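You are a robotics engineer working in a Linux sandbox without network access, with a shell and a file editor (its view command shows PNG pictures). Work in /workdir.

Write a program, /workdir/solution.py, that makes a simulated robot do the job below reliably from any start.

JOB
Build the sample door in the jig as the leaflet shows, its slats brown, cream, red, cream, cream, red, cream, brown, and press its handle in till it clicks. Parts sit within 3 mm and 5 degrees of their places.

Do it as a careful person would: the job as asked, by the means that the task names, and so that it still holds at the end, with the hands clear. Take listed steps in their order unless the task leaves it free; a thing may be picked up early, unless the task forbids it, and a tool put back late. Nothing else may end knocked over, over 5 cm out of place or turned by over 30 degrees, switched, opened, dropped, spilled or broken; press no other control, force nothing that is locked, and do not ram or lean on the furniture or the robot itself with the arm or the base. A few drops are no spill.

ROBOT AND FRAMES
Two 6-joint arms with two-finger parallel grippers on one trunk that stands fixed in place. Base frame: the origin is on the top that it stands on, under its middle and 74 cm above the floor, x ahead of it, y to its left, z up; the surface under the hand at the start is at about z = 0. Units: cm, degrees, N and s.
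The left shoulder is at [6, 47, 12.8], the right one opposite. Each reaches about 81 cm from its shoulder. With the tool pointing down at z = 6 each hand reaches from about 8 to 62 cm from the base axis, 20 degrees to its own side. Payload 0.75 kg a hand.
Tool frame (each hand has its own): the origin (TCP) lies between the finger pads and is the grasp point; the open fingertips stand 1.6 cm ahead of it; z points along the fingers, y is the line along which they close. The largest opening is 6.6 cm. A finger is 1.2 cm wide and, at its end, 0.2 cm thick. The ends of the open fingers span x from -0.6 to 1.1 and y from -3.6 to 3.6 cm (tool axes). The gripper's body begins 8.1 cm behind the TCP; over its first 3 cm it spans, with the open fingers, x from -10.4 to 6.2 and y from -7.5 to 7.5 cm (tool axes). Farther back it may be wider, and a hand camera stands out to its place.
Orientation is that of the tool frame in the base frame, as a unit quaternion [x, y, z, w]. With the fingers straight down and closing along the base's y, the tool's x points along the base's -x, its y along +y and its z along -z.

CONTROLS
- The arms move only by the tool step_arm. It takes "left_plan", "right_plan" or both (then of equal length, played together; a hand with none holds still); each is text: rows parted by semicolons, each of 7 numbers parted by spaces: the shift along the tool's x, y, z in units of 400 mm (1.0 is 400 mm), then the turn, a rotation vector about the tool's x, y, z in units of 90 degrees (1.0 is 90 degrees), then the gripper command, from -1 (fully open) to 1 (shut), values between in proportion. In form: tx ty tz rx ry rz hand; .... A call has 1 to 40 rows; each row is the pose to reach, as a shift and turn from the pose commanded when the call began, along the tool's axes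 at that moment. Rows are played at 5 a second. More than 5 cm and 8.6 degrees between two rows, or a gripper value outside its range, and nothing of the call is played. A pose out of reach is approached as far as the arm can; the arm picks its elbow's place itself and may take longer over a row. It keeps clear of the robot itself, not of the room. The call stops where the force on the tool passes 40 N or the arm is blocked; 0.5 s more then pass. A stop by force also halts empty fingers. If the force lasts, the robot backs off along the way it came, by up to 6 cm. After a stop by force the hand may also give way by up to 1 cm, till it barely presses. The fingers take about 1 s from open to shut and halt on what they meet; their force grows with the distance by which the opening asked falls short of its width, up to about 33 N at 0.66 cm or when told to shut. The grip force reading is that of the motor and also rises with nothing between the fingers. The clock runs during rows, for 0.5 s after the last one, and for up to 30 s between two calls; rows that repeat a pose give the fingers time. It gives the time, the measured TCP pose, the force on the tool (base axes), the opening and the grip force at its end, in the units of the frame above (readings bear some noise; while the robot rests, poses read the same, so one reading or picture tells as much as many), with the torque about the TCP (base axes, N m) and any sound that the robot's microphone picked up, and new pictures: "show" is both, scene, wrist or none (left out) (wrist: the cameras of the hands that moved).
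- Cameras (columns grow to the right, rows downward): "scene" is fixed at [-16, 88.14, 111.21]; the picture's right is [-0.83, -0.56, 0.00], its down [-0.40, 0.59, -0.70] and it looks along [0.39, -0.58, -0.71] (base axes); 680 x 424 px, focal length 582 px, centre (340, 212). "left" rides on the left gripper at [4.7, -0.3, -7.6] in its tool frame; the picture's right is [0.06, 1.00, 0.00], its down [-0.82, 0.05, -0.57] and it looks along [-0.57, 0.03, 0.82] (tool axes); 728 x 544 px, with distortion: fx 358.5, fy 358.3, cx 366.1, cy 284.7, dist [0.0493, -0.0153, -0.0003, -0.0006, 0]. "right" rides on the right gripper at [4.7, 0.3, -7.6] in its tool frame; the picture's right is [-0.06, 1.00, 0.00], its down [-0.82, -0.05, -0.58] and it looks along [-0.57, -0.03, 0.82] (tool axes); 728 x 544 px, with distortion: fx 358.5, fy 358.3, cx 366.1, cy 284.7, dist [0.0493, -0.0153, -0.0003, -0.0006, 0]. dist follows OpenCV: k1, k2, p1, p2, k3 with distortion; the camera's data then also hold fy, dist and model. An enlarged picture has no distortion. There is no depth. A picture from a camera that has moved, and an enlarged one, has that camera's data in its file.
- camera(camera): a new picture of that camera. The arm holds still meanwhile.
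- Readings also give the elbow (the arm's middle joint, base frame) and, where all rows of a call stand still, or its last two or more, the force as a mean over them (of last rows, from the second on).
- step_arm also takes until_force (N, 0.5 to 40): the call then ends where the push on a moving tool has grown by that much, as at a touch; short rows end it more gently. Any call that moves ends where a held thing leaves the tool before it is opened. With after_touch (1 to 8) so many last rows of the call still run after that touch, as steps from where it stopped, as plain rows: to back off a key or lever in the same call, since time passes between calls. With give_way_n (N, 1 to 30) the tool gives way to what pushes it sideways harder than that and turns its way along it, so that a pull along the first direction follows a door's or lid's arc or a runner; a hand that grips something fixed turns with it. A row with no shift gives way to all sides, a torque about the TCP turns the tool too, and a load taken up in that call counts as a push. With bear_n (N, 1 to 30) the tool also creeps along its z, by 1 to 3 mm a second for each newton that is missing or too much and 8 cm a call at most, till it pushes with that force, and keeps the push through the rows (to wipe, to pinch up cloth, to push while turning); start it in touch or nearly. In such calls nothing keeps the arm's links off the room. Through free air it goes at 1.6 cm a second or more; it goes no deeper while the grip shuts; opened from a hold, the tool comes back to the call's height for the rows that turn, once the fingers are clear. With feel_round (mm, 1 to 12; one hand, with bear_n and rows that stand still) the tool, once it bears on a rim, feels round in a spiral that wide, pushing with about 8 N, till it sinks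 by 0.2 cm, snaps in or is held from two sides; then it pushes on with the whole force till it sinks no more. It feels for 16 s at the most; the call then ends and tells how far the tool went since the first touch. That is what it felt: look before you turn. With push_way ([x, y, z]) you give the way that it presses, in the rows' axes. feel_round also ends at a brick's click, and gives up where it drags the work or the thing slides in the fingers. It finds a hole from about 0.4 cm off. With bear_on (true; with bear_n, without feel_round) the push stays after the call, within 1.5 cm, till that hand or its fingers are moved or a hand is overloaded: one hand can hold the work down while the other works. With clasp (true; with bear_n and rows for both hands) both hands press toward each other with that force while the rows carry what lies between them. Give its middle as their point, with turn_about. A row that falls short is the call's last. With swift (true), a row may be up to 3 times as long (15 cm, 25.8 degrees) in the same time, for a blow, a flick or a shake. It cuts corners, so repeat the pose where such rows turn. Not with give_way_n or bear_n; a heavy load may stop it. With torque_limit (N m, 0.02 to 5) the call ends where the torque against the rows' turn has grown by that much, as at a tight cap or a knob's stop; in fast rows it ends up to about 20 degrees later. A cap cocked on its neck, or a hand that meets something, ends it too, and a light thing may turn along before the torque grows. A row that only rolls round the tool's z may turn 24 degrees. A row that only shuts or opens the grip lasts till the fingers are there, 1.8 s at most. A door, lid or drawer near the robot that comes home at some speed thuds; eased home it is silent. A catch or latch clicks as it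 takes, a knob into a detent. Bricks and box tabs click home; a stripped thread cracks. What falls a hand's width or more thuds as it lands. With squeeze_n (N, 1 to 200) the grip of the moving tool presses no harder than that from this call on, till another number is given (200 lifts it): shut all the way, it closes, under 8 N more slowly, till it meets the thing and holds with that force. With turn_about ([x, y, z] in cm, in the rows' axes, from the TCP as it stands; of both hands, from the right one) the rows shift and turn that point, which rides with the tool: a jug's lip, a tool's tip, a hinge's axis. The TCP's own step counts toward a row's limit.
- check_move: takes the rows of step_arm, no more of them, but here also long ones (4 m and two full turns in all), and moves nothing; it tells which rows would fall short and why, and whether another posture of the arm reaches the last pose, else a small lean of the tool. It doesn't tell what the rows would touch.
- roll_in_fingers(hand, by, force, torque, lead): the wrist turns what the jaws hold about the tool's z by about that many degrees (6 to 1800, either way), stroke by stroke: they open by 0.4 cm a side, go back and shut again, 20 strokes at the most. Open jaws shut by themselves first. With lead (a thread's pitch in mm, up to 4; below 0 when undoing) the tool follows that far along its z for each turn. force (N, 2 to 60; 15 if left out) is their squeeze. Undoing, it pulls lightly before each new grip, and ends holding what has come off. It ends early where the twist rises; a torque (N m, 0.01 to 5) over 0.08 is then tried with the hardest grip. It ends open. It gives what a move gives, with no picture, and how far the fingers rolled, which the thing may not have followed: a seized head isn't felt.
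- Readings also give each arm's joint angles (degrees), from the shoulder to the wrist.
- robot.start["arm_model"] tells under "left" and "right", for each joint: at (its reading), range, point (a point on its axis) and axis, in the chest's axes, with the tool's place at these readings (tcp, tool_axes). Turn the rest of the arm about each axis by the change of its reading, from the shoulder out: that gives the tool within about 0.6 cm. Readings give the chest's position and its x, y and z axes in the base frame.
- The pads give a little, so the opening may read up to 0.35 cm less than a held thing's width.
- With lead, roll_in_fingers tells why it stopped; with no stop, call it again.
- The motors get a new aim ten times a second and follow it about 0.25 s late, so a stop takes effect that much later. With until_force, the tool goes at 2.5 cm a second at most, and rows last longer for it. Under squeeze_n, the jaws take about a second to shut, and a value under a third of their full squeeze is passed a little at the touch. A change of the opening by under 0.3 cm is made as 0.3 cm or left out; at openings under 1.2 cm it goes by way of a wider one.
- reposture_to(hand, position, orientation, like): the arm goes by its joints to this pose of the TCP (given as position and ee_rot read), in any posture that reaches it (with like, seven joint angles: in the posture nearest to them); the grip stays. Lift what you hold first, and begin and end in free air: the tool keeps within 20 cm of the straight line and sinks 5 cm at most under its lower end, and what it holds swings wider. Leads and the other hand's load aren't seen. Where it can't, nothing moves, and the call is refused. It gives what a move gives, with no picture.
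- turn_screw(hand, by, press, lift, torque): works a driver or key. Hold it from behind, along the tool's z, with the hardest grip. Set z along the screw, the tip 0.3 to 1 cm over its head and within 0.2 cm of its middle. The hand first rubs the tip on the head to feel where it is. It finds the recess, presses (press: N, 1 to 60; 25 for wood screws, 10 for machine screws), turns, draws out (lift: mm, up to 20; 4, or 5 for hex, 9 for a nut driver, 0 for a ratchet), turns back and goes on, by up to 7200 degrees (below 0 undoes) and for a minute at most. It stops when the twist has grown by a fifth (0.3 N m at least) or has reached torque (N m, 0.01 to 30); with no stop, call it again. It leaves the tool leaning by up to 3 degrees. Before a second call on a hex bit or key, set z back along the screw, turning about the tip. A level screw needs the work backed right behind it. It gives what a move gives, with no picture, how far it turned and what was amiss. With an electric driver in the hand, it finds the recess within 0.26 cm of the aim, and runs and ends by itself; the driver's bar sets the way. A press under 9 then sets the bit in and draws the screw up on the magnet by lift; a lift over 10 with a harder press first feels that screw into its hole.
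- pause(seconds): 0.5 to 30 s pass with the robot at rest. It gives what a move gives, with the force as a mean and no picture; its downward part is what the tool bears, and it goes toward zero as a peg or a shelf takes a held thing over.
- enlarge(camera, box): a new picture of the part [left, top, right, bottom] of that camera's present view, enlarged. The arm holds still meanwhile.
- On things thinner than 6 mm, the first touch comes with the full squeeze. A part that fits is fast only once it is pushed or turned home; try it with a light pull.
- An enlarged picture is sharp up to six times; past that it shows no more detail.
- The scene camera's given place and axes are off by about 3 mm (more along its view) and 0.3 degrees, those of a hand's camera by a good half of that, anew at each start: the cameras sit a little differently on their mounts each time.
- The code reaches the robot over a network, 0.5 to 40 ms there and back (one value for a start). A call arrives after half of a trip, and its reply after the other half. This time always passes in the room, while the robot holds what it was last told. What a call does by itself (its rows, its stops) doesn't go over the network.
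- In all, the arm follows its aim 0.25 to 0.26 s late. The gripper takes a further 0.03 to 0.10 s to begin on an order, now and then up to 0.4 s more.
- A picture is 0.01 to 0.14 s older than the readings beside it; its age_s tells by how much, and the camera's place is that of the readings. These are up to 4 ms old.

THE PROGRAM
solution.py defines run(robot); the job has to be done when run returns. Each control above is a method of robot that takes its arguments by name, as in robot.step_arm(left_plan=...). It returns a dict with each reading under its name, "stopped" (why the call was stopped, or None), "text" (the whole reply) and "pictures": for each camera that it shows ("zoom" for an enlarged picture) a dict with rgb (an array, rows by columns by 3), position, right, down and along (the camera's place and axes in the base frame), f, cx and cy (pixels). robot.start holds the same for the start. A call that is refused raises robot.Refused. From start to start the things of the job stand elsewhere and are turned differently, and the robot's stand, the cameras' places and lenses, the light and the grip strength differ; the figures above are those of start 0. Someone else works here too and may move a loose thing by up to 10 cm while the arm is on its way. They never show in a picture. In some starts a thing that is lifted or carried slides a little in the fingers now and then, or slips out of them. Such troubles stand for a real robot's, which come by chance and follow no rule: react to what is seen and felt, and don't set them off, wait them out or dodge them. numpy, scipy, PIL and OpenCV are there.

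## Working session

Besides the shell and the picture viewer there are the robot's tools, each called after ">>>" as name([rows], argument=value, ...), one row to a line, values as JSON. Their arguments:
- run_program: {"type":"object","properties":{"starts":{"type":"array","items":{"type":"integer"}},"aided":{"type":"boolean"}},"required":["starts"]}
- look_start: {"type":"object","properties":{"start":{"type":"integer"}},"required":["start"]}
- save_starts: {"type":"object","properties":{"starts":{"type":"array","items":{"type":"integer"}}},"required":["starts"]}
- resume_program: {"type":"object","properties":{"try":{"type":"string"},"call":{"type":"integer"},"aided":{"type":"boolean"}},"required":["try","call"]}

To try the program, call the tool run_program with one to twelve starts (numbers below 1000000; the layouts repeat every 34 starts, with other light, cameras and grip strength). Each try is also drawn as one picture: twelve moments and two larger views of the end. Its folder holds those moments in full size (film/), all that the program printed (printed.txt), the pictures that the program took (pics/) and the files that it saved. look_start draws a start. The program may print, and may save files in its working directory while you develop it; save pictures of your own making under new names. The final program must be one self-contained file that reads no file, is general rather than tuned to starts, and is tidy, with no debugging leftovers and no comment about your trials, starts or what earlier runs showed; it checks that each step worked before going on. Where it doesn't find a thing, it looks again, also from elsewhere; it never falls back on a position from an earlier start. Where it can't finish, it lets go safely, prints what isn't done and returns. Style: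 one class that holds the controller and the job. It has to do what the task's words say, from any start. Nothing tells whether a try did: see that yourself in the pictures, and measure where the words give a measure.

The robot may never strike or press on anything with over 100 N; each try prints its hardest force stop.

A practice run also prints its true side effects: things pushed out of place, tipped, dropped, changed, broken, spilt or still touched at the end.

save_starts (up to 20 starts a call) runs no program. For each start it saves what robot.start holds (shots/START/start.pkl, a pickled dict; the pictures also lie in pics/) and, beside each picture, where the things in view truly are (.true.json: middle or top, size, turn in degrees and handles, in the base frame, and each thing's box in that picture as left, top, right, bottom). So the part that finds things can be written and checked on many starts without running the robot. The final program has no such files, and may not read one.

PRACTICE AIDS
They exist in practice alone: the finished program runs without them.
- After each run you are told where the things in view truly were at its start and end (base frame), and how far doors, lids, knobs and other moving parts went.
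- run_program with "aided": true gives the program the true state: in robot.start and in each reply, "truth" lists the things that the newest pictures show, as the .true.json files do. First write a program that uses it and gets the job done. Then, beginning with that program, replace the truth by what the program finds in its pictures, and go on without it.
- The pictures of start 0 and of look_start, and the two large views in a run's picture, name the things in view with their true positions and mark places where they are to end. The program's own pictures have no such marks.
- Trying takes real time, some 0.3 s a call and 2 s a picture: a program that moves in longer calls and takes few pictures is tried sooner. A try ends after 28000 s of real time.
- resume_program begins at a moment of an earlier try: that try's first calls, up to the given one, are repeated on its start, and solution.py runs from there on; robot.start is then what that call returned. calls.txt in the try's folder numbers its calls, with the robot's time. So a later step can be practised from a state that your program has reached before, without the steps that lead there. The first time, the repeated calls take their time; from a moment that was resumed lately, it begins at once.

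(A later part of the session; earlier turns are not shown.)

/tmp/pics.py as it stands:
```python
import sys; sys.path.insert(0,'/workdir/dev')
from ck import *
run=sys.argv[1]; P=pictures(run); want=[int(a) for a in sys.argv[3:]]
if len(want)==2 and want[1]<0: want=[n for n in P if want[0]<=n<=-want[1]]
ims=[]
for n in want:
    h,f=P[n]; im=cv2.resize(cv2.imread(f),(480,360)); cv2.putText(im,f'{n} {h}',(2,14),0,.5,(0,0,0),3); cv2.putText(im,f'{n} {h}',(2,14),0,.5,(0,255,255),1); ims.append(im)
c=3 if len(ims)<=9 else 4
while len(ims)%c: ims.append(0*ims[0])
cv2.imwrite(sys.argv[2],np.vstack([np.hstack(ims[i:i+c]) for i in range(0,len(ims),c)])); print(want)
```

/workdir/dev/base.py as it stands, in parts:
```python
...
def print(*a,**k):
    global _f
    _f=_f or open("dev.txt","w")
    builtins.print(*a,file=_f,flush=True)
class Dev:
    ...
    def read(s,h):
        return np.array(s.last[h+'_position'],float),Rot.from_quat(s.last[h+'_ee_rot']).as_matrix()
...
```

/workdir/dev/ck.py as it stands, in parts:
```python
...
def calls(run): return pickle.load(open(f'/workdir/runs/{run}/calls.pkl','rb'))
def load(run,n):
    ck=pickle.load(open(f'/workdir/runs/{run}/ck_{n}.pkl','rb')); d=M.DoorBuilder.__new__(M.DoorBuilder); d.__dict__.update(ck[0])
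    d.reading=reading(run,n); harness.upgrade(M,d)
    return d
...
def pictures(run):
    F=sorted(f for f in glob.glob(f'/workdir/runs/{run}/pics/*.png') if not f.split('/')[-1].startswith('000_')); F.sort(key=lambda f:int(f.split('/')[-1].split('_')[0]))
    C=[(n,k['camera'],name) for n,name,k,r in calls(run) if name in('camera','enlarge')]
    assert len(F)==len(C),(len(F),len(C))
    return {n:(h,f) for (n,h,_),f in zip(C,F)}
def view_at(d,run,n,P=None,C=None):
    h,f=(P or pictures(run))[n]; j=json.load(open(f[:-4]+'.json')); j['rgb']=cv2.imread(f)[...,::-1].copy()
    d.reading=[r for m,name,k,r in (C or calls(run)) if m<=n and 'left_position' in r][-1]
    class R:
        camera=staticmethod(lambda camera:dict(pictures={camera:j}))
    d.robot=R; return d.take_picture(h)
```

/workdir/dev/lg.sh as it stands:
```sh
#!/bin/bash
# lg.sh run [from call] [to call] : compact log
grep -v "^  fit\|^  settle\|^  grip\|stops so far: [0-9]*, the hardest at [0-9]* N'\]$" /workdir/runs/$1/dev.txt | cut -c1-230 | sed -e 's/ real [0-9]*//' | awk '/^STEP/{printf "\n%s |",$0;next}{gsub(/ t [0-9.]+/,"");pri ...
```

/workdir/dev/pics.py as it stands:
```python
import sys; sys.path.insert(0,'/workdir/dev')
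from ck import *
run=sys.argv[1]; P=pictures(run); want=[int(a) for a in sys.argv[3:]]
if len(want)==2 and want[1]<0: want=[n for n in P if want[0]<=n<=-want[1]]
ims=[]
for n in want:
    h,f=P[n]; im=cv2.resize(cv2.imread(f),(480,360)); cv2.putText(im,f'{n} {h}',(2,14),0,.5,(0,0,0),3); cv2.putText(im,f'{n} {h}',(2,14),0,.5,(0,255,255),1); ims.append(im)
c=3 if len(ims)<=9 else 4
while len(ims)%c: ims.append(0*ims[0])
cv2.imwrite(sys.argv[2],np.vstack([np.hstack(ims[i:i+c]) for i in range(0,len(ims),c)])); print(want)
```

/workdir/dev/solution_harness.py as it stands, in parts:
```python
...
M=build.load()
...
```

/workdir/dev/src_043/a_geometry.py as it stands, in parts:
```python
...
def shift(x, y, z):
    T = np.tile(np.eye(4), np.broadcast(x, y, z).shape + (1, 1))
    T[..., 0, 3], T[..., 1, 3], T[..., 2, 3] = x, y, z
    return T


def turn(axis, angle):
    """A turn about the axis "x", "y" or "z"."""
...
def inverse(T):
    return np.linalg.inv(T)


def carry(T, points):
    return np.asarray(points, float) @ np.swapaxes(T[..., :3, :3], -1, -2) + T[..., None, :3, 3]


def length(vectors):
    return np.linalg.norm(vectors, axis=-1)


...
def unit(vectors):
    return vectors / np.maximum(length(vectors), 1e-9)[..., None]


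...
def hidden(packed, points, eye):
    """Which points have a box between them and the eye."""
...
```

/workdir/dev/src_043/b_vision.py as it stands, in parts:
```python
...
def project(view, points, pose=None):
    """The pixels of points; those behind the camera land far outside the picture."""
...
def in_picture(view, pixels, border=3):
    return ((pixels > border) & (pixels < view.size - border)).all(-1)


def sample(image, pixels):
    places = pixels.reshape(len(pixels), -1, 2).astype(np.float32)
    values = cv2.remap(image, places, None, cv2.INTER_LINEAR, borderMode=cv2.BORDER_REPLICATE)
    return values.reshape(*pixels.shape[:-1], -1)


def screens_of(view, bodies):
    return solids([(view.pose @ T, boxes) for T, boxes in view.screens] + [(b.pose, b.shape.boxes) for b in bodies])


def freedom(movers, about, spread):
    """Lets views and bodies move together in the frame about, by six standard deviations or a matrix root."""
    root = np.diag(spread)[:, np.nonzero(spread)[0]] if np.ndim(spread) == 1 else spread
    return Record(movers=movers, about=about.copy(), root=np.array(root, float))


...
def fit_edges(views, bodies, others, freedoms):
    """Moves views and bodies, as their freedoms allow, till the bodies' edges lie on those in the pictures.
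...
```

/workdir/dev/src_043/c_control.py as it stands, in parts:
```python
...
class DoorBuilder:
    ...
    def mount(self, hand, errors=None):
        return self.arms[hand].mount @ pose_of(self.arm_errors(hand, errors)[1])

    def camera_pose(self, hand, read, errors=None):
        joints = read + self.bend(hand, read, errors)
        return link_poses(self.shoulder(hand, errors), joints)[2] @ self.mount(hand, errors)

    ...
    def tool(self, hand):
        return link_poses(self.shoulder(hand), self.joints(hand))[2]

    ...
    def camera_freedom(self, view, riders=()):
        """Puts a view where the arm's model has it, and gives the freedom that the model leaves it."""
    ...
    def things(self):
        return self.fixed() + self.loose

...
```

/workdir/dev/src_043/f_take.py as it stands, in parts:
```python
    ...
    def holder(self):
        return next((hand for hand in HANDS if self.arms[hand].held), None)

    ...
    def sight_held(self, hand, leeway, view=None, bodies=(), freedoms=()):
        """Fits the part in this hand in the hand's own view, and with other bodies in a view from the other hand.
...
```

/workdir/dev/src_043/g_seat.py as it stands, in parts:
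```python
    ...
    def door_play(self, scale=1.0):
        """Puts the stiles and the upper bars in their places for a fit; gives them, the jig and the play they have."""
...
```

View /tmp/m1.png

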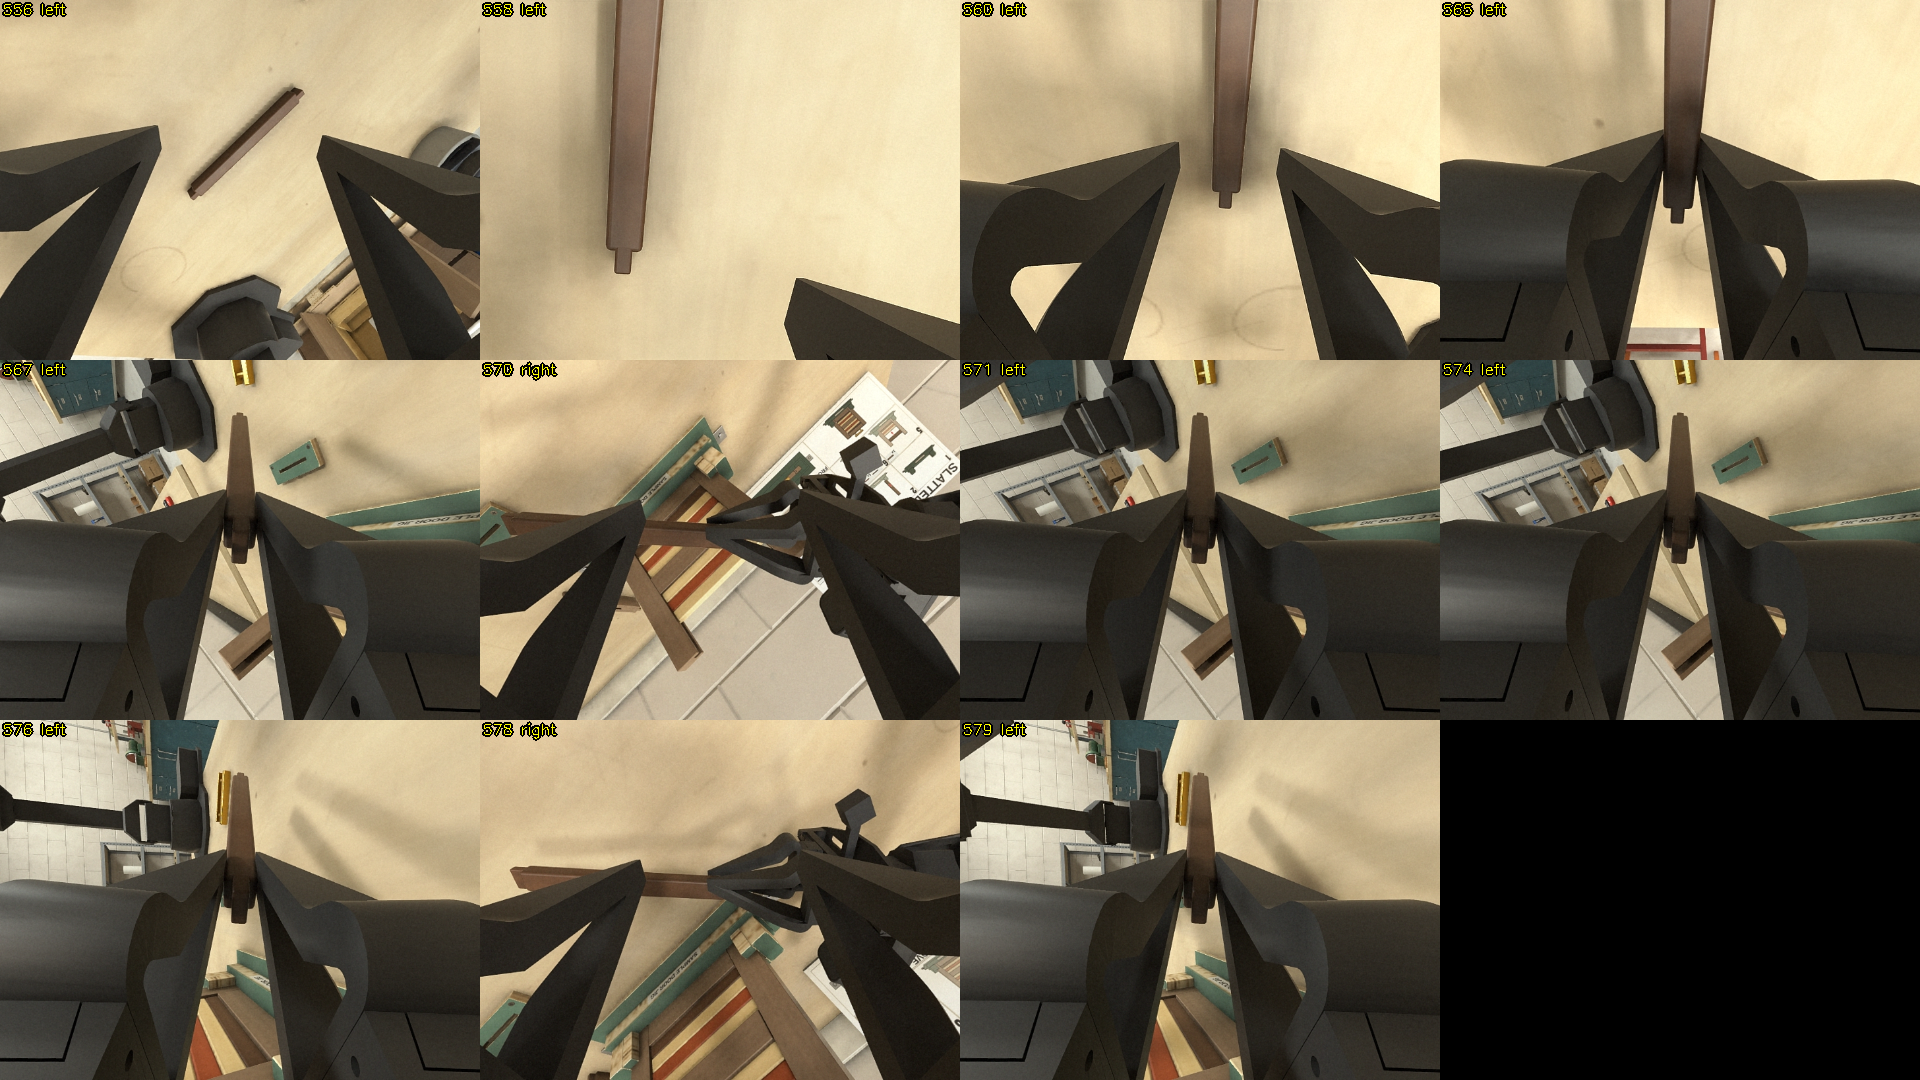

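View /tmp/m2.png

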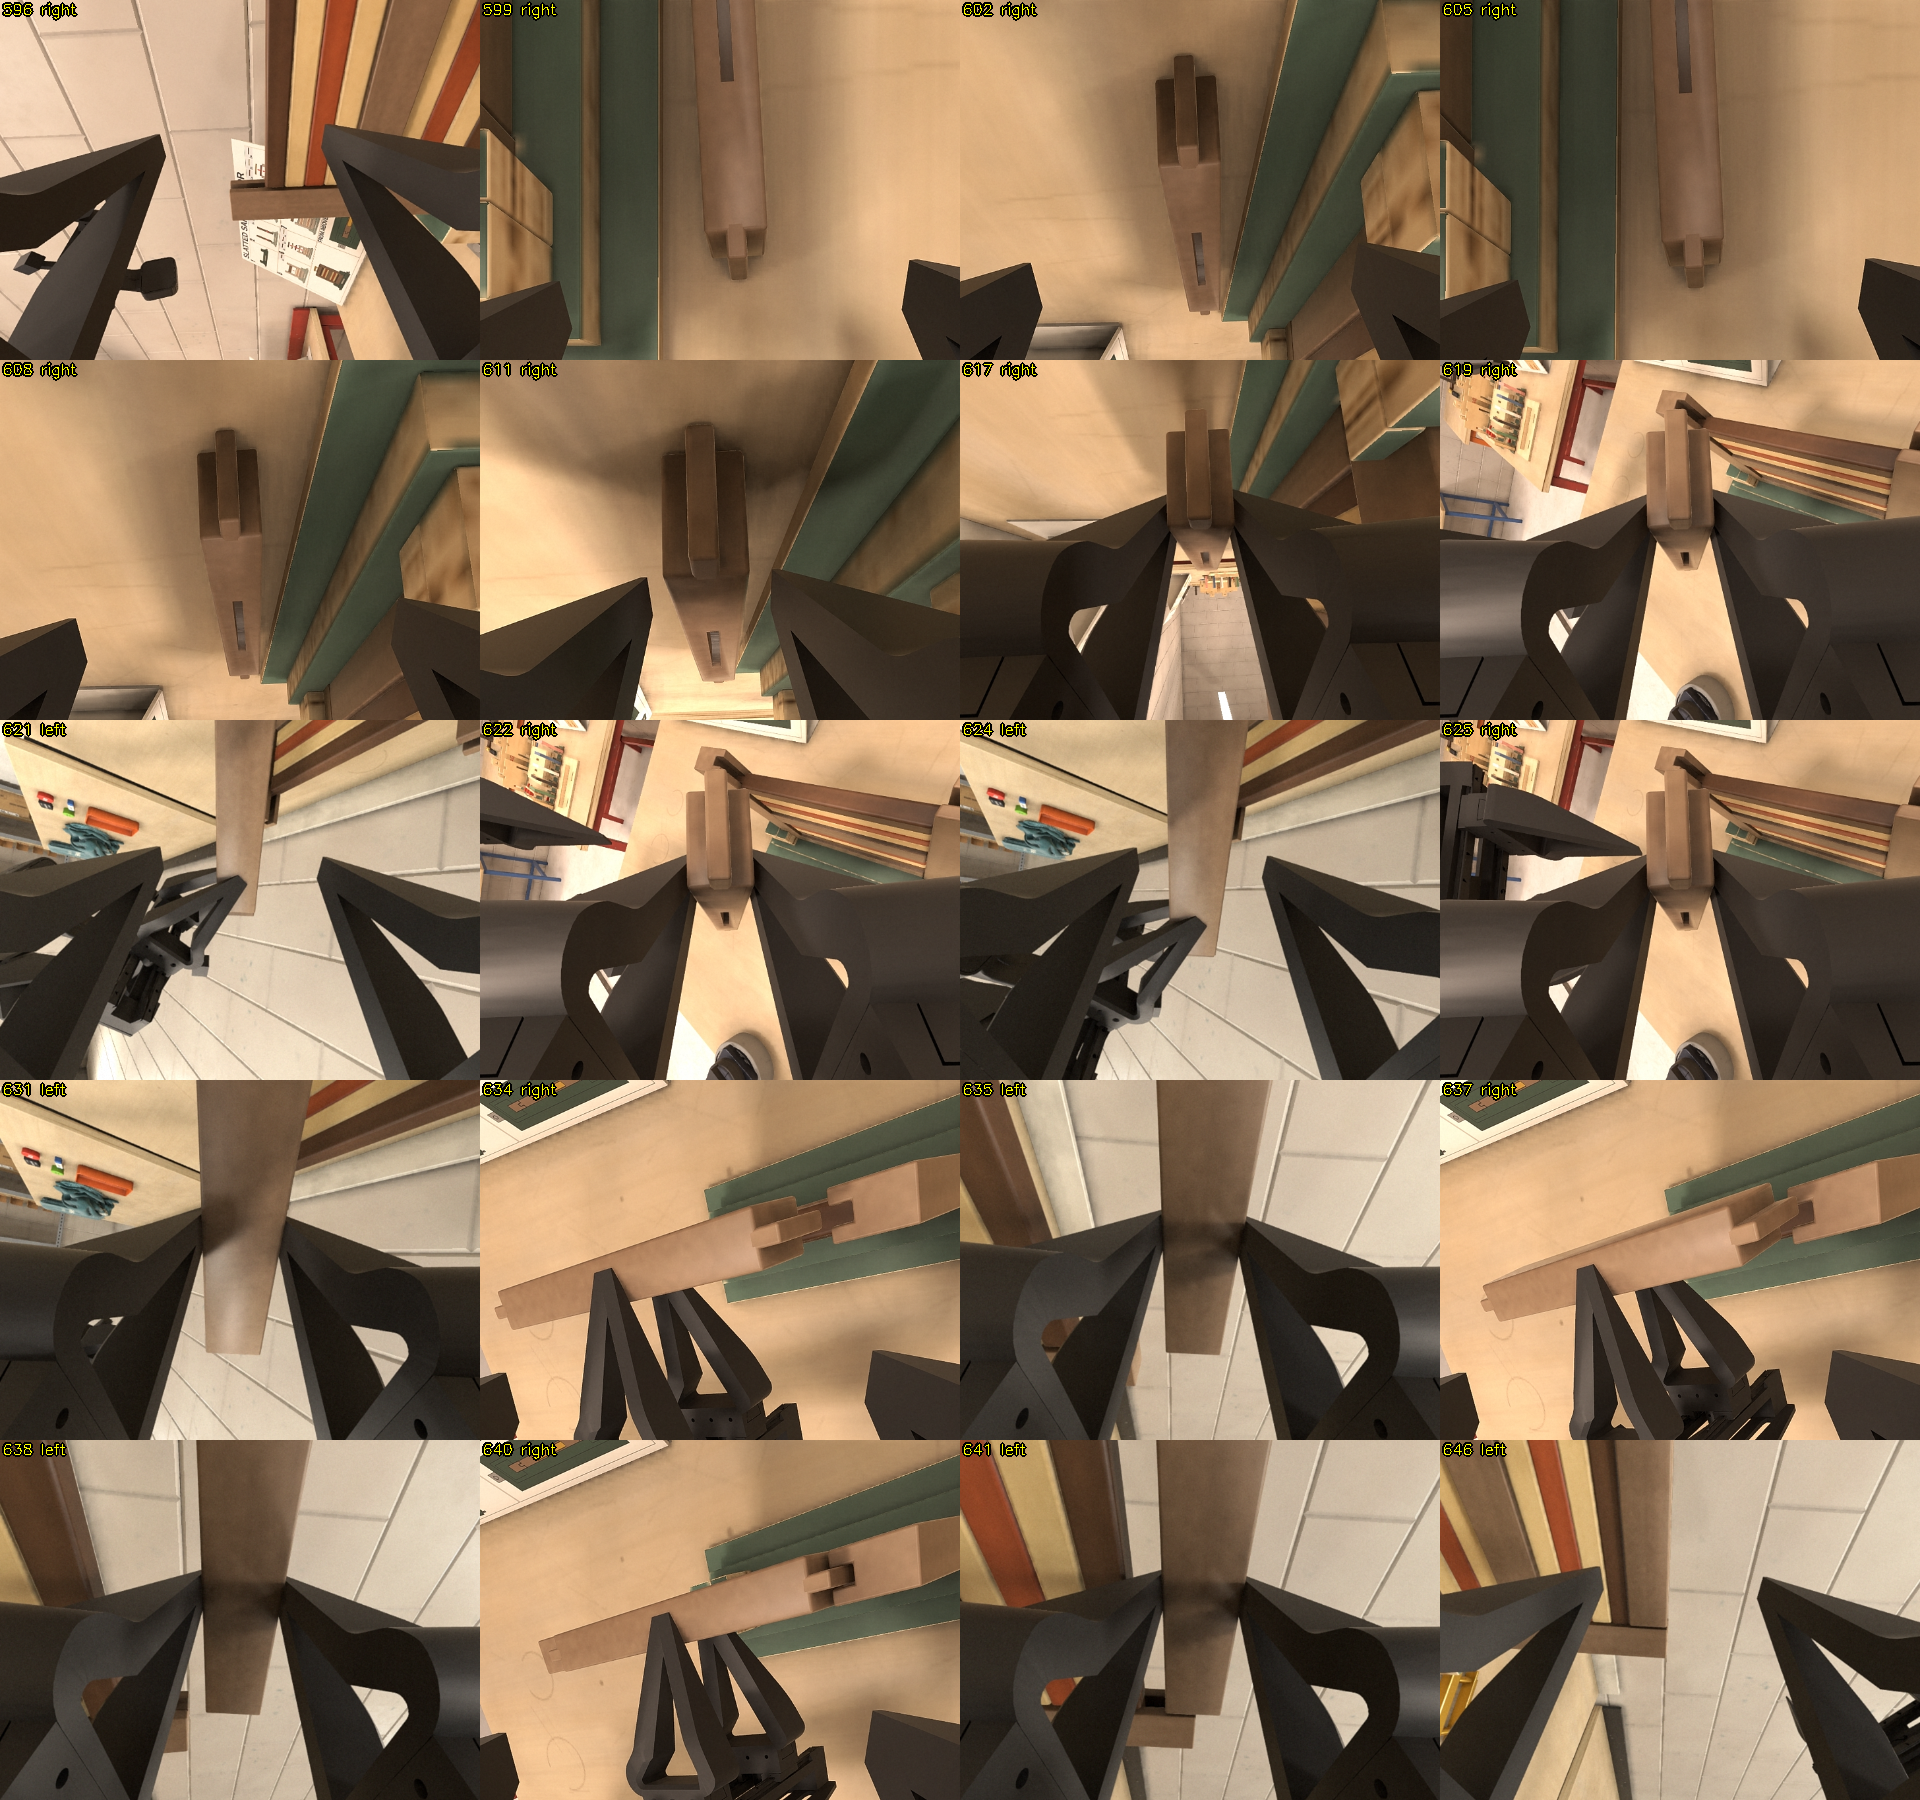

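```bash
cd /workdir/dev; cat t_slot.py; ls ../runs | sed 's/_start.*//' | sort | uniq -c | tr '\n' ' '; ls ../runs/026_start53 | head -5; ls ../runs/026_start53/pics | wc -l
```

```text
from ck import *
import re,os
def ratio(view,pose):
    spots = M.carry(pose, [(x, y, 1.5) for y in (0, -0.6, 0.6) for x in np.linspace(-2.7, 2.7, 10)])
    pixels, eye = M.project(view, spots), view.pose[:3, 3]
    seen = (M.in_picture(view, pixels) & ~M.hidden(M.screens_of(view, []), spots, eye)).reshape(3, -1).all(0)
    slot, *lips = M.sample(view.tone, pixels[:, None]).sum((1, 2)).reshape(3, -1)[:, seen]
    return seen.sum(), M.unit(eye - pose[:3, 3]) @ pose[:3, 2], np.median(slot / np.minimum(*lips)) if seen.any() else 0
out={'rail':[],'slotted rail':[]}
for run in sorted(os.listdir('/workdir/runs')):
    if run[:3] not in('023','026','029'): continue
    try: P=pictures(run); C=calls(run)
    except Exception as e: print(run,'skip'); continue
    for m in re.finditer(r"^pick \['(rail|slotted rail)'\] call (\d+)",open(f'/workdir/runs/{run}/dev.txt').read(),re.M):
        kind,n=m.group(1),int(m.group(2)); cks=[int(f.split('_')[-1][:-4]) for f in glob.glob(f'/workdir/runs/{run}/ck_*.pkl')]
        d=load(run,max(c for c in cks if c<=n))
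        for k in [k for k in sorted(P) if k>n][:2]:
            if 'zoom' not in P[k][1]: continue
            v=view_at(d,run,k,P,C); t=d.tool(v.hand)[:2,3]
            parts=[p for p in d.loose if p.kind==kind and M.length(p.pose[:2,3]-t)<14]
            if not parts: continue
            p=min(parts,key=lambda p:M.length(p.pose[:2,3]-t)); seen=M.Record(shape=p.shape,pose=p.pose)
            M.fit_edges([v],[seen],[o for o in d.things() if o is not p],[d.camera_freedom(v),M.freedom([seen],M.shift(*p.pose[:3,3]),[.6,.6,.02,.2,.2,3.6])])
            if seen.found>.55: out[kind].append((*ratio(v,seen.pose),seen.found,run,k))
for kind,o in out.items():
    print(kind,len(o)); print(' '.join(f'{r:.2f}({n},{f:.1f})' for n,f,r,fo,run,k in sorted(o,key=lambda t:t[2])))
pickle.dump(out,open('/tmp/slot.pkl','wb'))
      1 003       1 004       1 005       1 006       1 007       1 008       1 009       2 010       3 011       2 012       1 013       1 014       4 015       2 016       1 017       1 018       1 019       6 020       1 021       1 022      12 023       1 024       1 025      12 026       1 027       1 028       6 029       1 030       2 031       1 032       1 033       1 034       8 035       1 036       1 037       1 038      12 039       1 040       1 041       1 042      12 043 calls.pkl
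calls.txt
dev.txt
film
film.png
534
```

```bash
cd /workdir/dev; cat > t_slot2.py <<'E'
from ck import *
import re,os
X,Y=np.linspace(-7,7,57),np.linspace(-.9,.9,61)
def patch(view,pose):
    spots=M.carry(pose,[(x,y,1.5) for y in Y for x in X]); px=M.project(view,spots); eye=view.pose[:3,3]
    seen=(M.in_picture(view,px)&~M.hidden(M.screens_of(view,[]),spots,eye)).reshape(len(Y),-1)
    return dict(tone=M.sample(view.tone,px.reshape(len(Y),-1,2)),seen=seen,facing=M.unit(eye-pose[:3,3])@pose[:3,2],scale=M.length(px[0]-px[len(X)*10])/0.3)
out=[]
for run in sorted(os.listdir('/workdir/runs')):
    if run[:3] not in('023','026','029','035','039','043'): continue
    try: P=pictures(run); C=calls(run)
    except Exception as e: print(run,'skip'); continue
    log=open(f'/workdir/runs/{run}/dev.txt').read(); cks=[int(f.split('_')[-1][:-4]) for f in glob.glob(f'/workdir/runs/{run}/ck_*.pkl')]
    for m in re.finditer(r"^pick \['(rail|slotted rail)'\] call (\d+)",log,re.M):
        kind,n=m.group(1),int(m.group(2)); d=load(run,max(c for c in cks if c<=n))
        for k in [k for k in sorted(P) if k>n][:2]:
            if 'zoom' not in P[k][1]: continue
            v=view_at(d,run,k,P,C); t=d.tool(v.hand)[:2,3]
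            parts=[p for p in d.loose if p.kind==kind and M.length(p.pose[:2,3]-t)<14]
            if not parts: continue
            p=min(parts,key=lambda p:M.length(p.pose[:2,3]-t)); seen=M.Record(shape=p.shape,pose=p.pose)
            M.fit_edges([v],[seen],[o for o in d.things() if o is not p],[d.camera_freedom(v),M.freedom([seen],M.shift(*p.pose[:3,3]),[.6,.6,.02,.2,.2,3.6])])
            pose=seen.pose if seen.pose[2,2]>-.5 else seen.pose@M.turn('x',180)
            if seen.found>.55: out.append(dict(patch(v,pose),kind=kind,run=run,call=k,how='pick',found=seen.found))
    for m in re.finditer(r"^watch \['(rail|slotted rail)'\] call (\d+)",log,re.M):
        kind,n=m.group(1),int(m.group(2)); d=load(run,max(c for c in cks if c<=n)); hand=d.holder()
        if hand is None: continue
        ks=[k for k in sorted(P) if k>n][:4]
        for a,b in(ks[:2],ks[2:]):
            if 'zoom' not in P[a][1] or P[b][0]!=hand: break
            v=view_at(d,run,a,P,C); view_at(d,run,b,P,C)
            try: pose=d.sight_held(hand,1.0,v,*d.door_play())
            except M.Setback: break
            if pose is None: break
            out.append(dict(patch(v,pose if pose[2,2]>0 else pose@M.turn('x',180)),kind=kind,run=run,call=a,how='watch',found=1))
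    print(run,len(out),flush=True)
pickle.dump(out,open('/workdir/dev/slot.pkl','wb'))
E
timeout 570 python t_slot2.py 2>&1 | tail -3
```

```text
    kind,n=m.group(1),int(m.group(2)); d=load(run,max(c for c in cks if c<=n))
                                                  ~~~^^^^^^^^^^^^^^^^^^^^^^^^
ValueError: max() iterable argument is empty
```

```bash
cd /workdir/dev; sed -i "s/^    for m in re.finditer(r\"^pick/    if not cks: continue\n&/" t_slot2.py; timeout 575 python t_slot2.py 2>&1 | tail -3
```

```text
043_start112 322
043_start113 334
043_start114 348
```

```bash
cd /workdir/dev; cat > t_slot3.py <<'E'
import pickle,numpy as np,cv2,collections
O=pickle.load(open('slot.pkl','rb')); X,Y=np.linspace(-7,7,57),np.linspace(-.9,.9,61)
print(collections.Counter((o['kind'],o['how']) for o in O))
def measures(o):
    t,s=o['tone'],o['seen']; ok=s[10:51].all(0)&(abs(X)<2.8)
    if ok.sum()<5: return None
    t=t[:,ok]; old=np.median(t[30].sum(-1)/np.minimum(t[10].sum(-1),t[50].sum(-1)))
    # dip: middle against both lips, best over small offsets, worst channel
    best=[]
    for k in range(-5,6):
        dip=1-t[30+k]/np.minimum(t[30+k-12],t[30+k+12])
        best.append(np.percentile(dip.max(-1),50))
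    bend=[]
    for k in range(-5,6):
        a,b=t[30+k]-t[30+k-12],t[30+k]-t[30+k+12]
        bend.append(np.percentile(np.sqrt(np.maximum((a*b).sum(-1),0))/np.linalg.norm(t[30+k],axis=-1),50))
    return old,max(best),max(bend)
for how in('pick','watch'):
  for kind in('rail','slotted rail'):
    R=[(measures(o),o) for o in O if o['kind']==kind and o['how']==how and o['facing']>.3]; n=len(R); R=[r for r in R if r[0]]
    print(how,kind,len(R),'of',n)
    for j,name in enumerate(('old','dip','bend')):
        S=sorted(R,key=lambda r:r[0][j],reverse=(kind=='rail')^(j==0))
        print('  ',name,'median %.3f'%S[len(S)//2][0][j],' '.join(f"{m[j]:.3f}({o['run'][9:]}:{o['call']})" for m,o in S[:8]))
E
python t_slot3.py
```

```text
Counter({('rail', 'pick'): 116, ('rail', 'watch'): 110, ('slotted rail', 'pick'): 74, ('slotted rail', 'watch'): 48})
pick rail 112 of 112
   old median 1.017 0.957(102:397) 0.984(108:137) 0.988(97:146) 0.999(111:358) 0.999(93:144) 1.001(98:176) 1.001(67:445) 1.003(106:113)
   dip median -0.000 0.044(108:137) 0.027(102:397) 0.013(97:146) 0.011(112:376) 0.009(111:358) 0.009(98:51) 0.009(96:368) 0.008(112:141)
   bend median 0.012 0.037(108:137) 0.027(102:397) 0.026(100:407) 0.026(102:395) 0.025(96:374) 0.024(112:143) 0.024(100:405) 0.023(65:158)
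pick slotted rail 73 of 73
   old median 0.588 0.961(104:605) 0.955(104:605) 0.936(104:599) 0.935(104:611) 0.929(104:608) 0.929(104:608) 0.924(104:602) 0.924(104:602)
   dip median 0.495 0.118(104:605) 0.122(104:605) 0.141(104:599) 0.210(104:608) 0.212(104:608) 0.231(104:602) 0.236(104:602) 0.278(104:611)
   bend median 0.890 0.122(104:605) 0.124(104:605) 0.144(104:599) 0.241(104:608) 0.243(104:608) 0.266(104:602) 0.270(104:602) 0.352(104:611)
watch rail 102 of 110
   old median 1.019 0.434(65:904) 0.458(65:900) 1.001(112:188) 1.002(112:184) 1.004(98:468) 1.007(99:231) 1.008(109:177) 1.008(98:476)
   dip median -0.004 0.611(65:904) 0.598(65:900) 0.016(112:184) 0.008(109:384) 0.007(102:448) 0.006(57:248) 0.005(109:427) 0.005(114:169)
   bend median 0.010 1.319(65:904) 1.198(65:900) 0.031(104:194) 0.028(104:191) 0.024(109:388) 0.024(96:407) 0.024(108:393) 0.022(114:415)
watch slotted rail 46 of 48
   old median 0.534 1.016(104:634) 1.016(104:637) 0.741(103:705) 0.718(92:640) 0.695(106:560) 0.691(103:709) 0.663(107:657) 0.648(96:667)
   dip median 0.512 -0.006(104:634) -0.001(104:637) 0.311(103:705) 0.330(106:560) 0.357(107:657) 0.380(92:640) 0.388(105:781) 0.402(103:709)
   bend median 1.028 0.003(104:634) 0.012(104:637) 0.462(103:705) 0.485(106:560) 0.560(107:657) 0.602(92:640) 0.622(105:781) 0.650(103:709)
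```

```bash
cd /workdir; python dev/edit.py <<'E'
@@ shows_slot
def shows_slot(view, pose):
    """Whether a close view shows a narrow stripe, the slot, in the top of a rail in this pose; None if it doesn't tell."""
    spots = carry(pose, [(x, y, 1.5) for y in np.linspace(-0.6, 0.6, 13) for x in np.linspace(-2.7, 2.7, 10)])
    pixels, eye = project(view, spots), view.pose[:3, 3]
    seen = (in_picture(view, pixels) & ~hidden(screens_of(view, []), spots, eye)).reshape(13, -1).all(0)
    if seen.sum() < 3 or unit(eye - pose[:3, 3]) @ pose[:3, 2] < 0.3:
        return None
    tones = sample(view.tone, pixels.reshape(13, -1, 2))[:, seen]
    middle = tones[4:-4]
    contrast = np.median(((middle - tones[:-8]) * (middle - tones[8:])).sum(-1) / (middle ** 2).sum(-1), 1).max()
    return True if contrast > 0.075 ** 2 else False if contrast < 0.045 ** 2 else None
E
cd dev; cat > t_slot3.py <<'E'
import pickle,numpy as np,cv2,collections
O=pickle.load(open('slot.pkl','rb')); X,Y=np.linspace(-7,7,57),np.linspace(-.9,.9,61)
def measure(o):
    iy=np.rint((np.linspace(-.6,.6,13)+.9)/.03).astype(int); ix=np.rint((np.linspace(-2.7,2.7,10)+7)/.25).astype(int)
    t,s=o['tone'][iy][:,ix],o['seen'][iy][:,ix].all(0)
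    if s.sum()<3 or o['facing']<.3: return None
    t=t[:,s]; m=t[4:-4]
    return np.sqrt(max(np.median(((m-t[:-8])*(m-t[8:])).sum(-1)/(m**2).sum(-1),1).max(),0))
for how in('pick','watch'):
  for kind in('rail','slotted rail'):
    R=[(measure(o),o) for o in O if o['kind']==kind and o['how']==how]; n=len(R); R=[r for r in R if r[0] is not None]
    S=sorted(R,key=lambda r:r[0],reverse=kind=='rail')
    print(how,kind,len(R),'of',n,' '.join(f"{m:.3f}({o['run'][9:]}:{o['call']})" for m,o in S[:10]))
E
python t_slot3.py; cat > /tmp/t111.py <<'E'
import sys; sys.path.insert(0,'/workdir/dev')
from ck import *
import time
run='043_start111'; P=pictures(run); C=calls(run)
src=open('/workdir/src/f_take.py').read()
d=load(run,564); part=d.arms['left'].held; h0=part.in_hand; print(part.hold.spot,part.hold.lean)
for n in(567,574,576):
    own=view_at(d,run,n,P,C); tool=d.camera_pose('left',own.read)@M.inverse(d.mount('left')); pads=M.shift(.6,0,.8); out=[]
    for pivot in range(-108,109,12):
        seen=M.Record(shape=part.shape,pose=tool@pads@M.turn('y',pivot)@M.inverse(pads)@h0)
        spread=np.r_[0.4,0,0.3,0,4,0]*1.8+(0,0.05,0,1.2,0,0.6); fr=M.freedom([seen],tool@pads,spread)
        M.fit_edges([own],[seen],d.things(),[fr,d.camera_freedom(own,[seen])])
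        out.append(f'{pivot}:{seen.shown:.0f}/{seen.found:.2f}({fr.step[0]:.1f},{fr.step[2]:.1f},{fr.step[4]:.0f})')
    print(n,' '.join(out))
E
python /tmp/t111.py
```

```text
pick rail 112 of 116 0.041(102:397) 0.036(108:137) 0.029(100:407) 0.027(100:405) 0.026(109:359) 0.025(112:143) 0.024(93:378) 0.024(98:443) 0.024(91:371) 0.024(110:181)
pick slotted rail 73 of 74 0.115(104:608) 0.115(104:608) 0.128(104:599) 0.130(104:602) 0.130(104:605) 0.132(104:602) 0.138(104:605) 0.195(104:611) 0.465(100:719) 0.498(100:721)
watch rail 84 of 110 1.325(65:904) 1.164(65:900) 0.033(104:194) 0.031(109:388) 0.027(104:191) 0.025(96:407) 0.024(91:411) 0.023(105:570) 0.021(96:400) 0.020(92:190)
watch slotted rail 38 of 48 0.006(104:634) 0.012(104:637) 0.433(103:705) 0.485(106:560) 0.591(107:657) 0.640(92:640) 0.644(103:709) 0.656(105:781) 0.680(99:732) 0.749(100:748)
-5 0
567 -108:28/0.61(-0.2,0.7,-3) -96:40/0.95(-0.5,1.9,13) -84:40/0.95(-0.4,1.9,0) -72:43/0.42(0.7,-0.9,-8) -60:30/0.63(-1.2,-0.6,9) -48:24/0.62(-1.1,-1.3,-5) -36:26/0.69(0.6,1.0,-11) -24:17/0.65(0.9,0.5,-4) -12:14/0.71(1.2,0.4,-4) 0:17/0.71(1.2,-0.4,3) 12:15/0.67(1.1,-0.2,2) 24:18/0.56(0.9,-0.4,-3) 36:21/0.57(-0.1,0.4,-8) 48:20/0.85(-0.4,-0.2,-5) 60:7/0.71(-0.1,0.1,-0) 72:16/0.88(-0.3,-0.2,-2) 84:15/0.47(0.7,-0.0,6) 96:17/0.47(0.1,0.1,3) 108:15/0.60(0.0,-0.1,-4)
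574 -108:27/0.74(-0.2,0.7,-4) -96:39/0.95(-0.5,1.9,13) -84:40/0.97(-0.4,1.9,0) -72:51/0.51(-0.5,-0.9,-2) -60:25/0.56(-0.8,-1.5,6) -48:34/0.44(-2.1,-0.3,-9) -36:26/0.81(0.5,1.3,-17) -24:16/0.56(1.1,0.3,-5) -12:14/0.79(1.1,0.3,0) 0:15/0.60(1.0,0.1,1) 12:15/0.67(0.9,-0.1,-5) 24:14/0.43(0.7,-0.4,-2) 36:20/0.75(-0.3,0.2,0) 48:14/0.79(-0.1,-0.2,-12) 60:17/0.71(-0.5,-0.1,-15) 72:16/0.69(-0.3,-0.2,-2) 84:14/0.43(0.6,0.0,6) 96:16/0.50(0.1,0.0,1) 108:17/0.53(-0.2,0.0,-1)
576 -108:26/0.85(0.2,-0.3,-4) -96:40/0.85(-0.2,1.4,12) -84:39/0.69(-1.0,1.0,3) -72:50/0.74(-1.7,-1.0,-4) -60:44/0.41(0.6,0.9,-14) -48:23/0.48(0.1,0.1,0) -36:26/0.62(0.5,1.2,-7) -24:20/0.70(-1.5,-0.5,1) -12:14/0.64(0.8,0.6,-1) 0:14/0.79(1.1,-0.2,2) 12:14/0.79(1.1,-0.2,-9) 24:13/0.62(0.7,-0.0,-1) 36:19/0.74(0.4,-0.3,-10) 48:17/0.65(-0.4,-0.1,-6) 60:19/0.84(-0.3,0.1,0) 72:15/0.60(-0.6,-0.2,-4) 84:15/0.73(-1.1,-0.3,-2) 96:17/0.53(0.1,-0.0,1) 108:16/0.62(-0.1,0.0,-0)
```

```bash
cd /workdir; for r in runs/043_* runs/039_*; do awk -v r=$(basename $r) '/^  fit/{n[$4]++} END{s=""; for(k in n) if(n[k]>=12) s=s" "k":"n[k]; print r s}' $r/dev.txt; done | cut -c1-200; grep -n "STOP" runs/043_start103/dev.txt | cut -c1-250; dev/lg.sh 043_start103 | head -14 | cut -c1-330
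```

```text
043_start103 296:14 416:14
043_start104 258:14 641:14
043_start105
043_start106 297:14
043_start107 332:14
043_start108 680:14 683:14
043_start109
043_start110
043_start111 336:14 567:14 571:14 574:14 576:14 579:14 582:14 584:14 587:14 590:14 592:14 595:14 598:14 600:14 603:14 606:14 615:14 618:14 621:14 624:14 627:14 629:14 632:14 635:14 637:14 640:14 643:1
043_start112
043_start113
043_start114
039_start100 628:14
039_start101
039_start102
039_start91 241:14 662:14
039_start92 265:14
039_start93
039_start94 644:14
039_start95 696:14
039_start96 535:14
039_start97 239:14 797:14 810:14 1016:14
039_start98 183:14 185:14 189:14 517:14 786:14
039_start99
119:  STOP right call 113 [105.   5. 136. -18.  72. -18.] [  6. -29.   2.] stopped in row 4 (right hand): the force on the tool passed its limit at 60 N (the readings are from after the stop); the commanded pose is now the measured one ['stopped in r
142:  STOP right call 128 [109.   8. 135. -21.  78. 168.] [  7. -30.   3.] stopped in row 5 (right hand): the force on the tool passed its limit at 55 N (the readings are from after the stop); the commanded pose is now the measured one ['stopped in r
339:  STOP left call 383 [-40.   9. 111.   4.  58.  53.] [35. 25.  7.] stopped in row 6 (left hand): the held thing left the tool; the commanded pose is now the measured one ['stopped in row 6 (left hand): the held thing left the tool; the commanded 
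610:  STOP right call 772 [ 21.   7. 139.  24.  69.  27.] [ 19. -33.   2.] stopped in row 5 (right hand): the force on the tool passed its limit at 43 N (the readings are from after the stop); the commanded pose is now the measured one ['stopped in r
634:  STOP right call 790 [  21.    1.  136.   25.   83. -152.] [ 17. -33.   7.] stopped in row 6 (right hand): the held thing left the tool; the commanded pose is now the measured one ['stopped in row 6 (right hand): the held thing left the tool; th
662:  STOP right call 811 [ 40. -11. 124. -56.  64. -56.] [ 39. -37.  19.] stopped in row 25 (right hand): the held thing left the tool; the commanded pose is now the measured one ['heard: thud', 'stopped in row 25 (right hand): the held thing left t
 step_aside ['left'] call 3; step_aside ['right'] call 19; inspect ['slat'] call 39; inspect ['slat'] call 45; inspect ['slat'] call 49; inspect ['slat'] call 52; examine [] call 60;   trace locate slotted rail 1.27 0 191.0 0.94 0.97 [0.97 0.98 0.98] [ 57.75 -22.09   1.49] [ 0.   -0.01  1.  ];   trace locate slotted rail 1.27 18
STEP 0 None call 89 t 195.8 | pick ['slat'] call 89;
STEP 0 right call 100 t 216.6 | put_down ['right'] call 101;
STEP 0 None call 106 t 225.2 | pick ['handle'] call 106;   STOP right call 113 [105.   5. 136. -18.  72. -18.] [  6. -29.   2.] stopped in row 4 (right hand): the force on the tool passed its limit at 60 N (the readings are from after the stop); the commanded pose is now the measured on; PRINT Part 1: the right hand doesn't get 
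STEP 0 None call 115 t 243.4 | examine [] call 117;   trace locate handle 1.26 0 243.0 0.95 0.78 [0.98 0.98 0.98] [  7.03 -32.35   0.48] [ 0.    1.   -0.01];   trace locate handle 1.24 0 243.0 0.96 0.77 [0.98 0.98 0.98] [  7.03 -32.35   0.48] [ 0.    1.   -0.01];   trace locate handle 1.23 0 243.0 0.95 0.78 [0.98 0.98 0.98] [  7
STEP 0 None call 130 t 273.3 | examine [] call 133;   trace locate handle 1.2 0 247.0 0.95 0.76 [0.98 0.98 0.97] [  7.1  -32.76   0.45] [ 0.    1.   -0.01];   trace locate handle 1.17 0 245.0 0.93 0.76 [0.98 0.98 0.97] [  7.11 -32.76   0.44] [ 0.    1.   -0.03];   trace locate handle 1.16 0 247.0 0.95 0.76 [0.98 0.98 0.97] [  7.
STEP 0 None call 140 t 298.5 | pick ['stile'] call 140;
STEP 0 right call 149 t 313.6 | watch ['stile'] call 150;   trace thread 0 [ 1.04 -0.02 -2.09 -2.16 -0.01 -2.17] [-0.69 -1.56 -0.31];
STEP 1 None call 165 t 336.8 | confirm [] call 165;   heights [-0.07 -0.07];
STEP 1 None call 166 t 336.8 | inspect ['stile'] call 166;
STEP 1 None call 168 t 346.3 | pick ['stile'] call 168;
STEP 1 right call 176 t 358.0 | watch ['stile'] call 177;   trace thread 0 [ 1.42 -0.03 -1.83 -1.77 -0.02 -1.97] [-0.8  -2.51 -0.25];
STEP 2 None call 192 t 382.2 | confirm [] call 192;   heights [-0.13 -0.13];
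STEP 2 None call 193 t 382.2 | pick ['rail'] call 193;
```

```bash
cd /workdir; sed -n '112,146p;604,640p' runs/043_start103/dev.txt | grep -v "trace locate" | cut -c1-170; cd dev; python pics.py 043_start103 /tmp/m1.png 106 -140; cat forces.py
```

```text
  grip r 2.9 -> 2.89 F 0.2 n=1
STEP 0 None call 106 t 225.2
pick ['handle'] call 106 t 225.2 real 150
  fit 59 call 109 88:0.84 | [ 0.01 -0.   -0.06  0.14 -0.17 -0.  ] [ 0.14 -0.26 -0.   -0.04  0.12  0.42] 0.1s
  fit 60 call 109 88:0.95 | [-0.01  0.03 -0.02 -0.03 -0.    0.  ] [ 0.07 -0.22 -0.11 -1.33  0.16  0.21] 0.1s
  settle r 0.10 n=1 0.10 0.28
  fit 61 call 112 73:0.93 | [-0.02 -0.01 -0.06 -0.28 -0.03  0.01] [ 0.    0.03 -0.   -0.1  -0.06  0.17] 0.1s
  STOP right call 113 [105.   5. 136. -18.  72. -18.] [  6. -29.   2.] stopped in row 4 (right hand): the force on the tool passed its limit at 60 N (the readings are fro
PRINT Part 1: the right hand doesn't get to the handle.
STEP 0 None call 115 t 243.4
  fit 62 call 117 0:0.00 | [0. 0. 0. 0. 0. 0.] 0.0s
examine [] call 117 t 245.4 real 164
  fit 63 call 121 243:0.95 | [-0.02 -0.19 -0.01 -1.59  0.86  0.18] [-0.1   0.04  0.12 -0.03  0.02 -0.06] [-0.01 -0.03 -0.22 -0.08 -0.01  0.03] 0.3s
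  fit 64 call 121 243:0.96 | [ 0.04 -0.63 -0.1  -1.4  -2.4   6.18] [-0.11  0.04  0.11 -0.02  0.02 -0.04] [-0.01 -0.03 -0.21 -0.09 -0.    0.01] 0.2s
  fit 65 call 121 243:0.95 | [ 0.19 -1.49 -0.44 -1.65  0.16  0.2 ] [-0.11  0.04  0.11 -0.02  0.02 -0.03] [-0.02 -0.01 -0.22 -0.09 -0.01  0.02] 0.2s
  fit 66 call 121 243:0.95 | [ 0.23 -1.48 -0.39 -1.64 -1.27  0.22] [-0.11  0.04  0.11 -0.02  0.02 -0.03] [-0.02 -0.01 -0.22 -0.09 -0.01  0.02] 0.2s
  fit 67 call 121 247:0.96 | [ 0.31 -1.06 -0.16 -1.09 -2.4  13.2 ] [-0.09  0.03  0.09 -0.03  0.01 -0.05] [-0.01 -0.02 -0.2  -0.07 -0.03  0.01] 0.2s
  fit 68 call 121 243:0.95 | [ 0.27 -1.08 -0.26 -0.98 -5.19 13.23] [-0.1   0.04  0.11 -0.03  0.02 -0.05] [-0.01 -0.01 -0.22 -0.09 -0.01  0.01] 0.2s
pick ['handle'] call 121 t 253.5 real 169
  fit 69 call 124 82:0.80 | [ 0.03  0.08  0.    0.06 -0.05  0.33] [ 0.21 -0.07 -0.   -0.1   0.04 -0.14] 0.2s
  fit 70 call 124 82:0.84 | [-0.01  0.   -0.04  0.01 -0.02 -0.01] [ 0.16 -0.11 -0.08 -0.75  0.29  0.05] 0.1s
  settle r 0.11 n=1 0.11 0.27
  fit 71 call 127 69:0.74 | [ 0.01 -0.02 -0.11 -0.01  0.01  0.04] [ 0.03 -0.03 -0.   -0.    0.03 -0.32] 0.1s
  fit 72 call 127 69:0.91 | [ 0.06 -0.03 -0.19  0.07 -0.12  0.  ] [ 0.02 -0.05 -0.13  3.86 -0.8   0.54] 0.1s
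  STOP right call 128 [109.   8. 135. -21.  78. 168.] [  7. -30.   3.] stopped in row 5 (right hand): the force on the tool passed its limit at 55 N (the readings are fro
PRINT Part 1: the right hand doesn't get to the handle.
STEP 0 None call 130 t 273.3
  fit 73 call 133 0:0.00 | [0. 0. 0. 0. 0. 0.] 0.0s
examine [] call 133 t 280.5 real 185
pick ['handle'] call 764 t 1195.9 real 1104
  fit 264 call 767 89:0.85 | [ 0.03  0.02 -0.12  0.21 -0.11 -0.03] [-0.18  0.05 -0.   -0.02 -0.08  0.66] 0.1s
  fit 265 call 767 93:0.95 | [ 0.03  0.03 -0.06 -0.01 -0.01  0.01] [-0.22  0.01 -0.39  2.13  1.43 -0.16] 0.1s
  settle r 0.03 n=2 0.03 0.28
  fit 266 call 771 56:0.71 | [ 0.05  0.01  0.06  0.1  -0.17 -0.05] [-0.03 -0.05  0.    0.09 -0.06 -0.42] 0.1s
  fit 267 call 771 56:0.86 | [ 0.07  0.02 -0.04 -0.03  0.04 -0.05] [-0.02 -0.03 -0.13  1.63  2.49 -0.79] 0.1s
  STOP right call 772 [ 21.   7. 139.  24.  69.  27.] [ 19. -33.   2.] stopped in row 5 (right hand): the force on the tool passed its limit at 43 N (the readings are fro
PRINT Part 14: the right hand doesn't get to the handle.
STEP 13 None call 774 t 1215.3
  fit 268 call 776 3:1.00 | [ 0.    0.    0.   -0.01  0.01  0.02] 0.0s
examine [] call 776 t 1217.7 real 1118
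  fit 269 call 780 231:0.95 | [-0.01 -0.17 -0.09  2.67  0.34  0.17] [-0.13  0.01  0.21  0.03  0.19  0.01] [-0.02  0.09 -0.16  0.14  0.06 -0.04] 0.2s
  fit 270 call 780 220:0.93 | [-0.08 -0.79 -0.2  -1.09 -2.32  6.06] [ 0.08 -0.04 -0.12  0.01 -0.05  0.11] [-0.1   0.04 -0.12  0.13  0.06 -0.05] 0.2s
  fit 271 call 780 223:0.95 | [ 0.1  -1.1  -0.31 -0.25 -3.46 12.97] [ 0.01  0.    0.09 -0.01  0.05  0.04] [-0.05  0.11 -0.22  0.05  0.13 -0.05] 0.2s
  fit 272 call 780 228:0.95 | [-0.04 -0.21 -0.04  0.01 -2.37  0.35] [ 0.02 -0.    0.09 -0.02  0.01  0.05] [-0.07  0.07 -0.18  0.1   0.13 -0.02] 0.2s
  fit 273 call 780 220:0.94 | [ 0.03 -1.51 -0.35 -1.23 -0.17  0.03] [ 0.06 -0.01  0.07 -0.02  0.    0.09] [-0.06  0.11 -0.21  0.11  0.12 -0.03] 0.2s
  fit 274 call 780 220:0.93 | [ 0.22 -1.19 -0.31 -0.85 -2.95 13.02] [ 0.05 -0.04 -0.05  0.    0.02  0.05] [-0.09  0.08 -0.16  0.12  0.08 -0.01] 0.2s
pick ['handle'] call 780 t 1226.7 real 1124
  fit 275 call 783 87:0.85 | [ 0.03  0.19 -0.06 -0.11  0.04  0.22] [-0.38 -0.02 -0.    0.06  0.02 -0.11] 0.2s
  fit 276 call 783 86:0.85 | [-0.    0.04 -0.03 -0.05  0.01  0.03] [-0.26 -0.01 -0.3   0.76 -2.55  0.29] 0.1s
  settle r 0.10 n=0 0.10 0.32
  fit 277 call 785 62:0.89 | [-0.03  0.02 -0.03  0.26 -0.08 -0.05] [ 0.01 -0.01 -0.    0.04  0.06 -0.02] 0.1s
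  settle r 0.09 n=1 0.09 0.13
  grip r 0.0 -> 1.11 F 33.0 n=2
  STOP right call 790 [  21.    1.  136.   25.   83. -152.] [ 17. -33.   7.] stopped in row 6 (right hand): the held thing left the tool; the commanded pose is now the me
PRINT Part 14: the handle has slipped out of the right hand.
  grip r 0.0 -> 0.0 F 23.2 n=1
STEP 13 None call 791 t 1245.7
  fit 278 call 794 0:0.00 | [0. 0. 0. 0. 0. 0.] 0.0s
examine [] call 794 t 1249.8 real 1139
  fit 279 call 799 223:0.94 | [ 0.04 -0.27 -0.06 -0.34 -0.28  0.39] [-0.08 -0.06 -0.09 -0.14 -0.08  0.16] [-0.11  0.02 -0.14  0.07  0.1  -0.02] 0.2s
[109, 112, 117, 119, 121, 124, 127, 133, 135, 138, 140]
"""forces.py NNN [limit]: calls with a large force, with the step they belong to"""
import sys,re; sys.path.insert(0,'/workdir/dev')
from ck import *
limit=float(sys.argv[2]) if len(sys.argv)>2 else 12
for path in sorted(glob.glob(f'/workdir/runs/{sys.argv[1]}*')):
    run=path.split('/')[-1]; steps=[(int(m[3]),m[1]+m[2]) for l in open(path+'/dev.txt',errors='ignore') if (m:=re.match(r"(\w+) (\[.*\]) call (\d+)",l))]
    out={}
    for n,name,k,r in calls(run):
        if 'left_force' not in r: continue
        F=[np.linalg.norm(r[h+'_force']) for h in M.HANDS]
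        if max(F)>limit:
            s=[x for x in steps if x[0]<n][-1:] or [(0,'survey')]; key=s[0][1].replace("'",'')+str(s[0][0])
            if key not in out or max(F)>max(out[key][1:]): out[key]=(n,*F)
    print(run[4:],' '.join(f'{k}@{n}:{a:.0f}/{b:.0f}' for k,(n,a,b) in out.items()))
```

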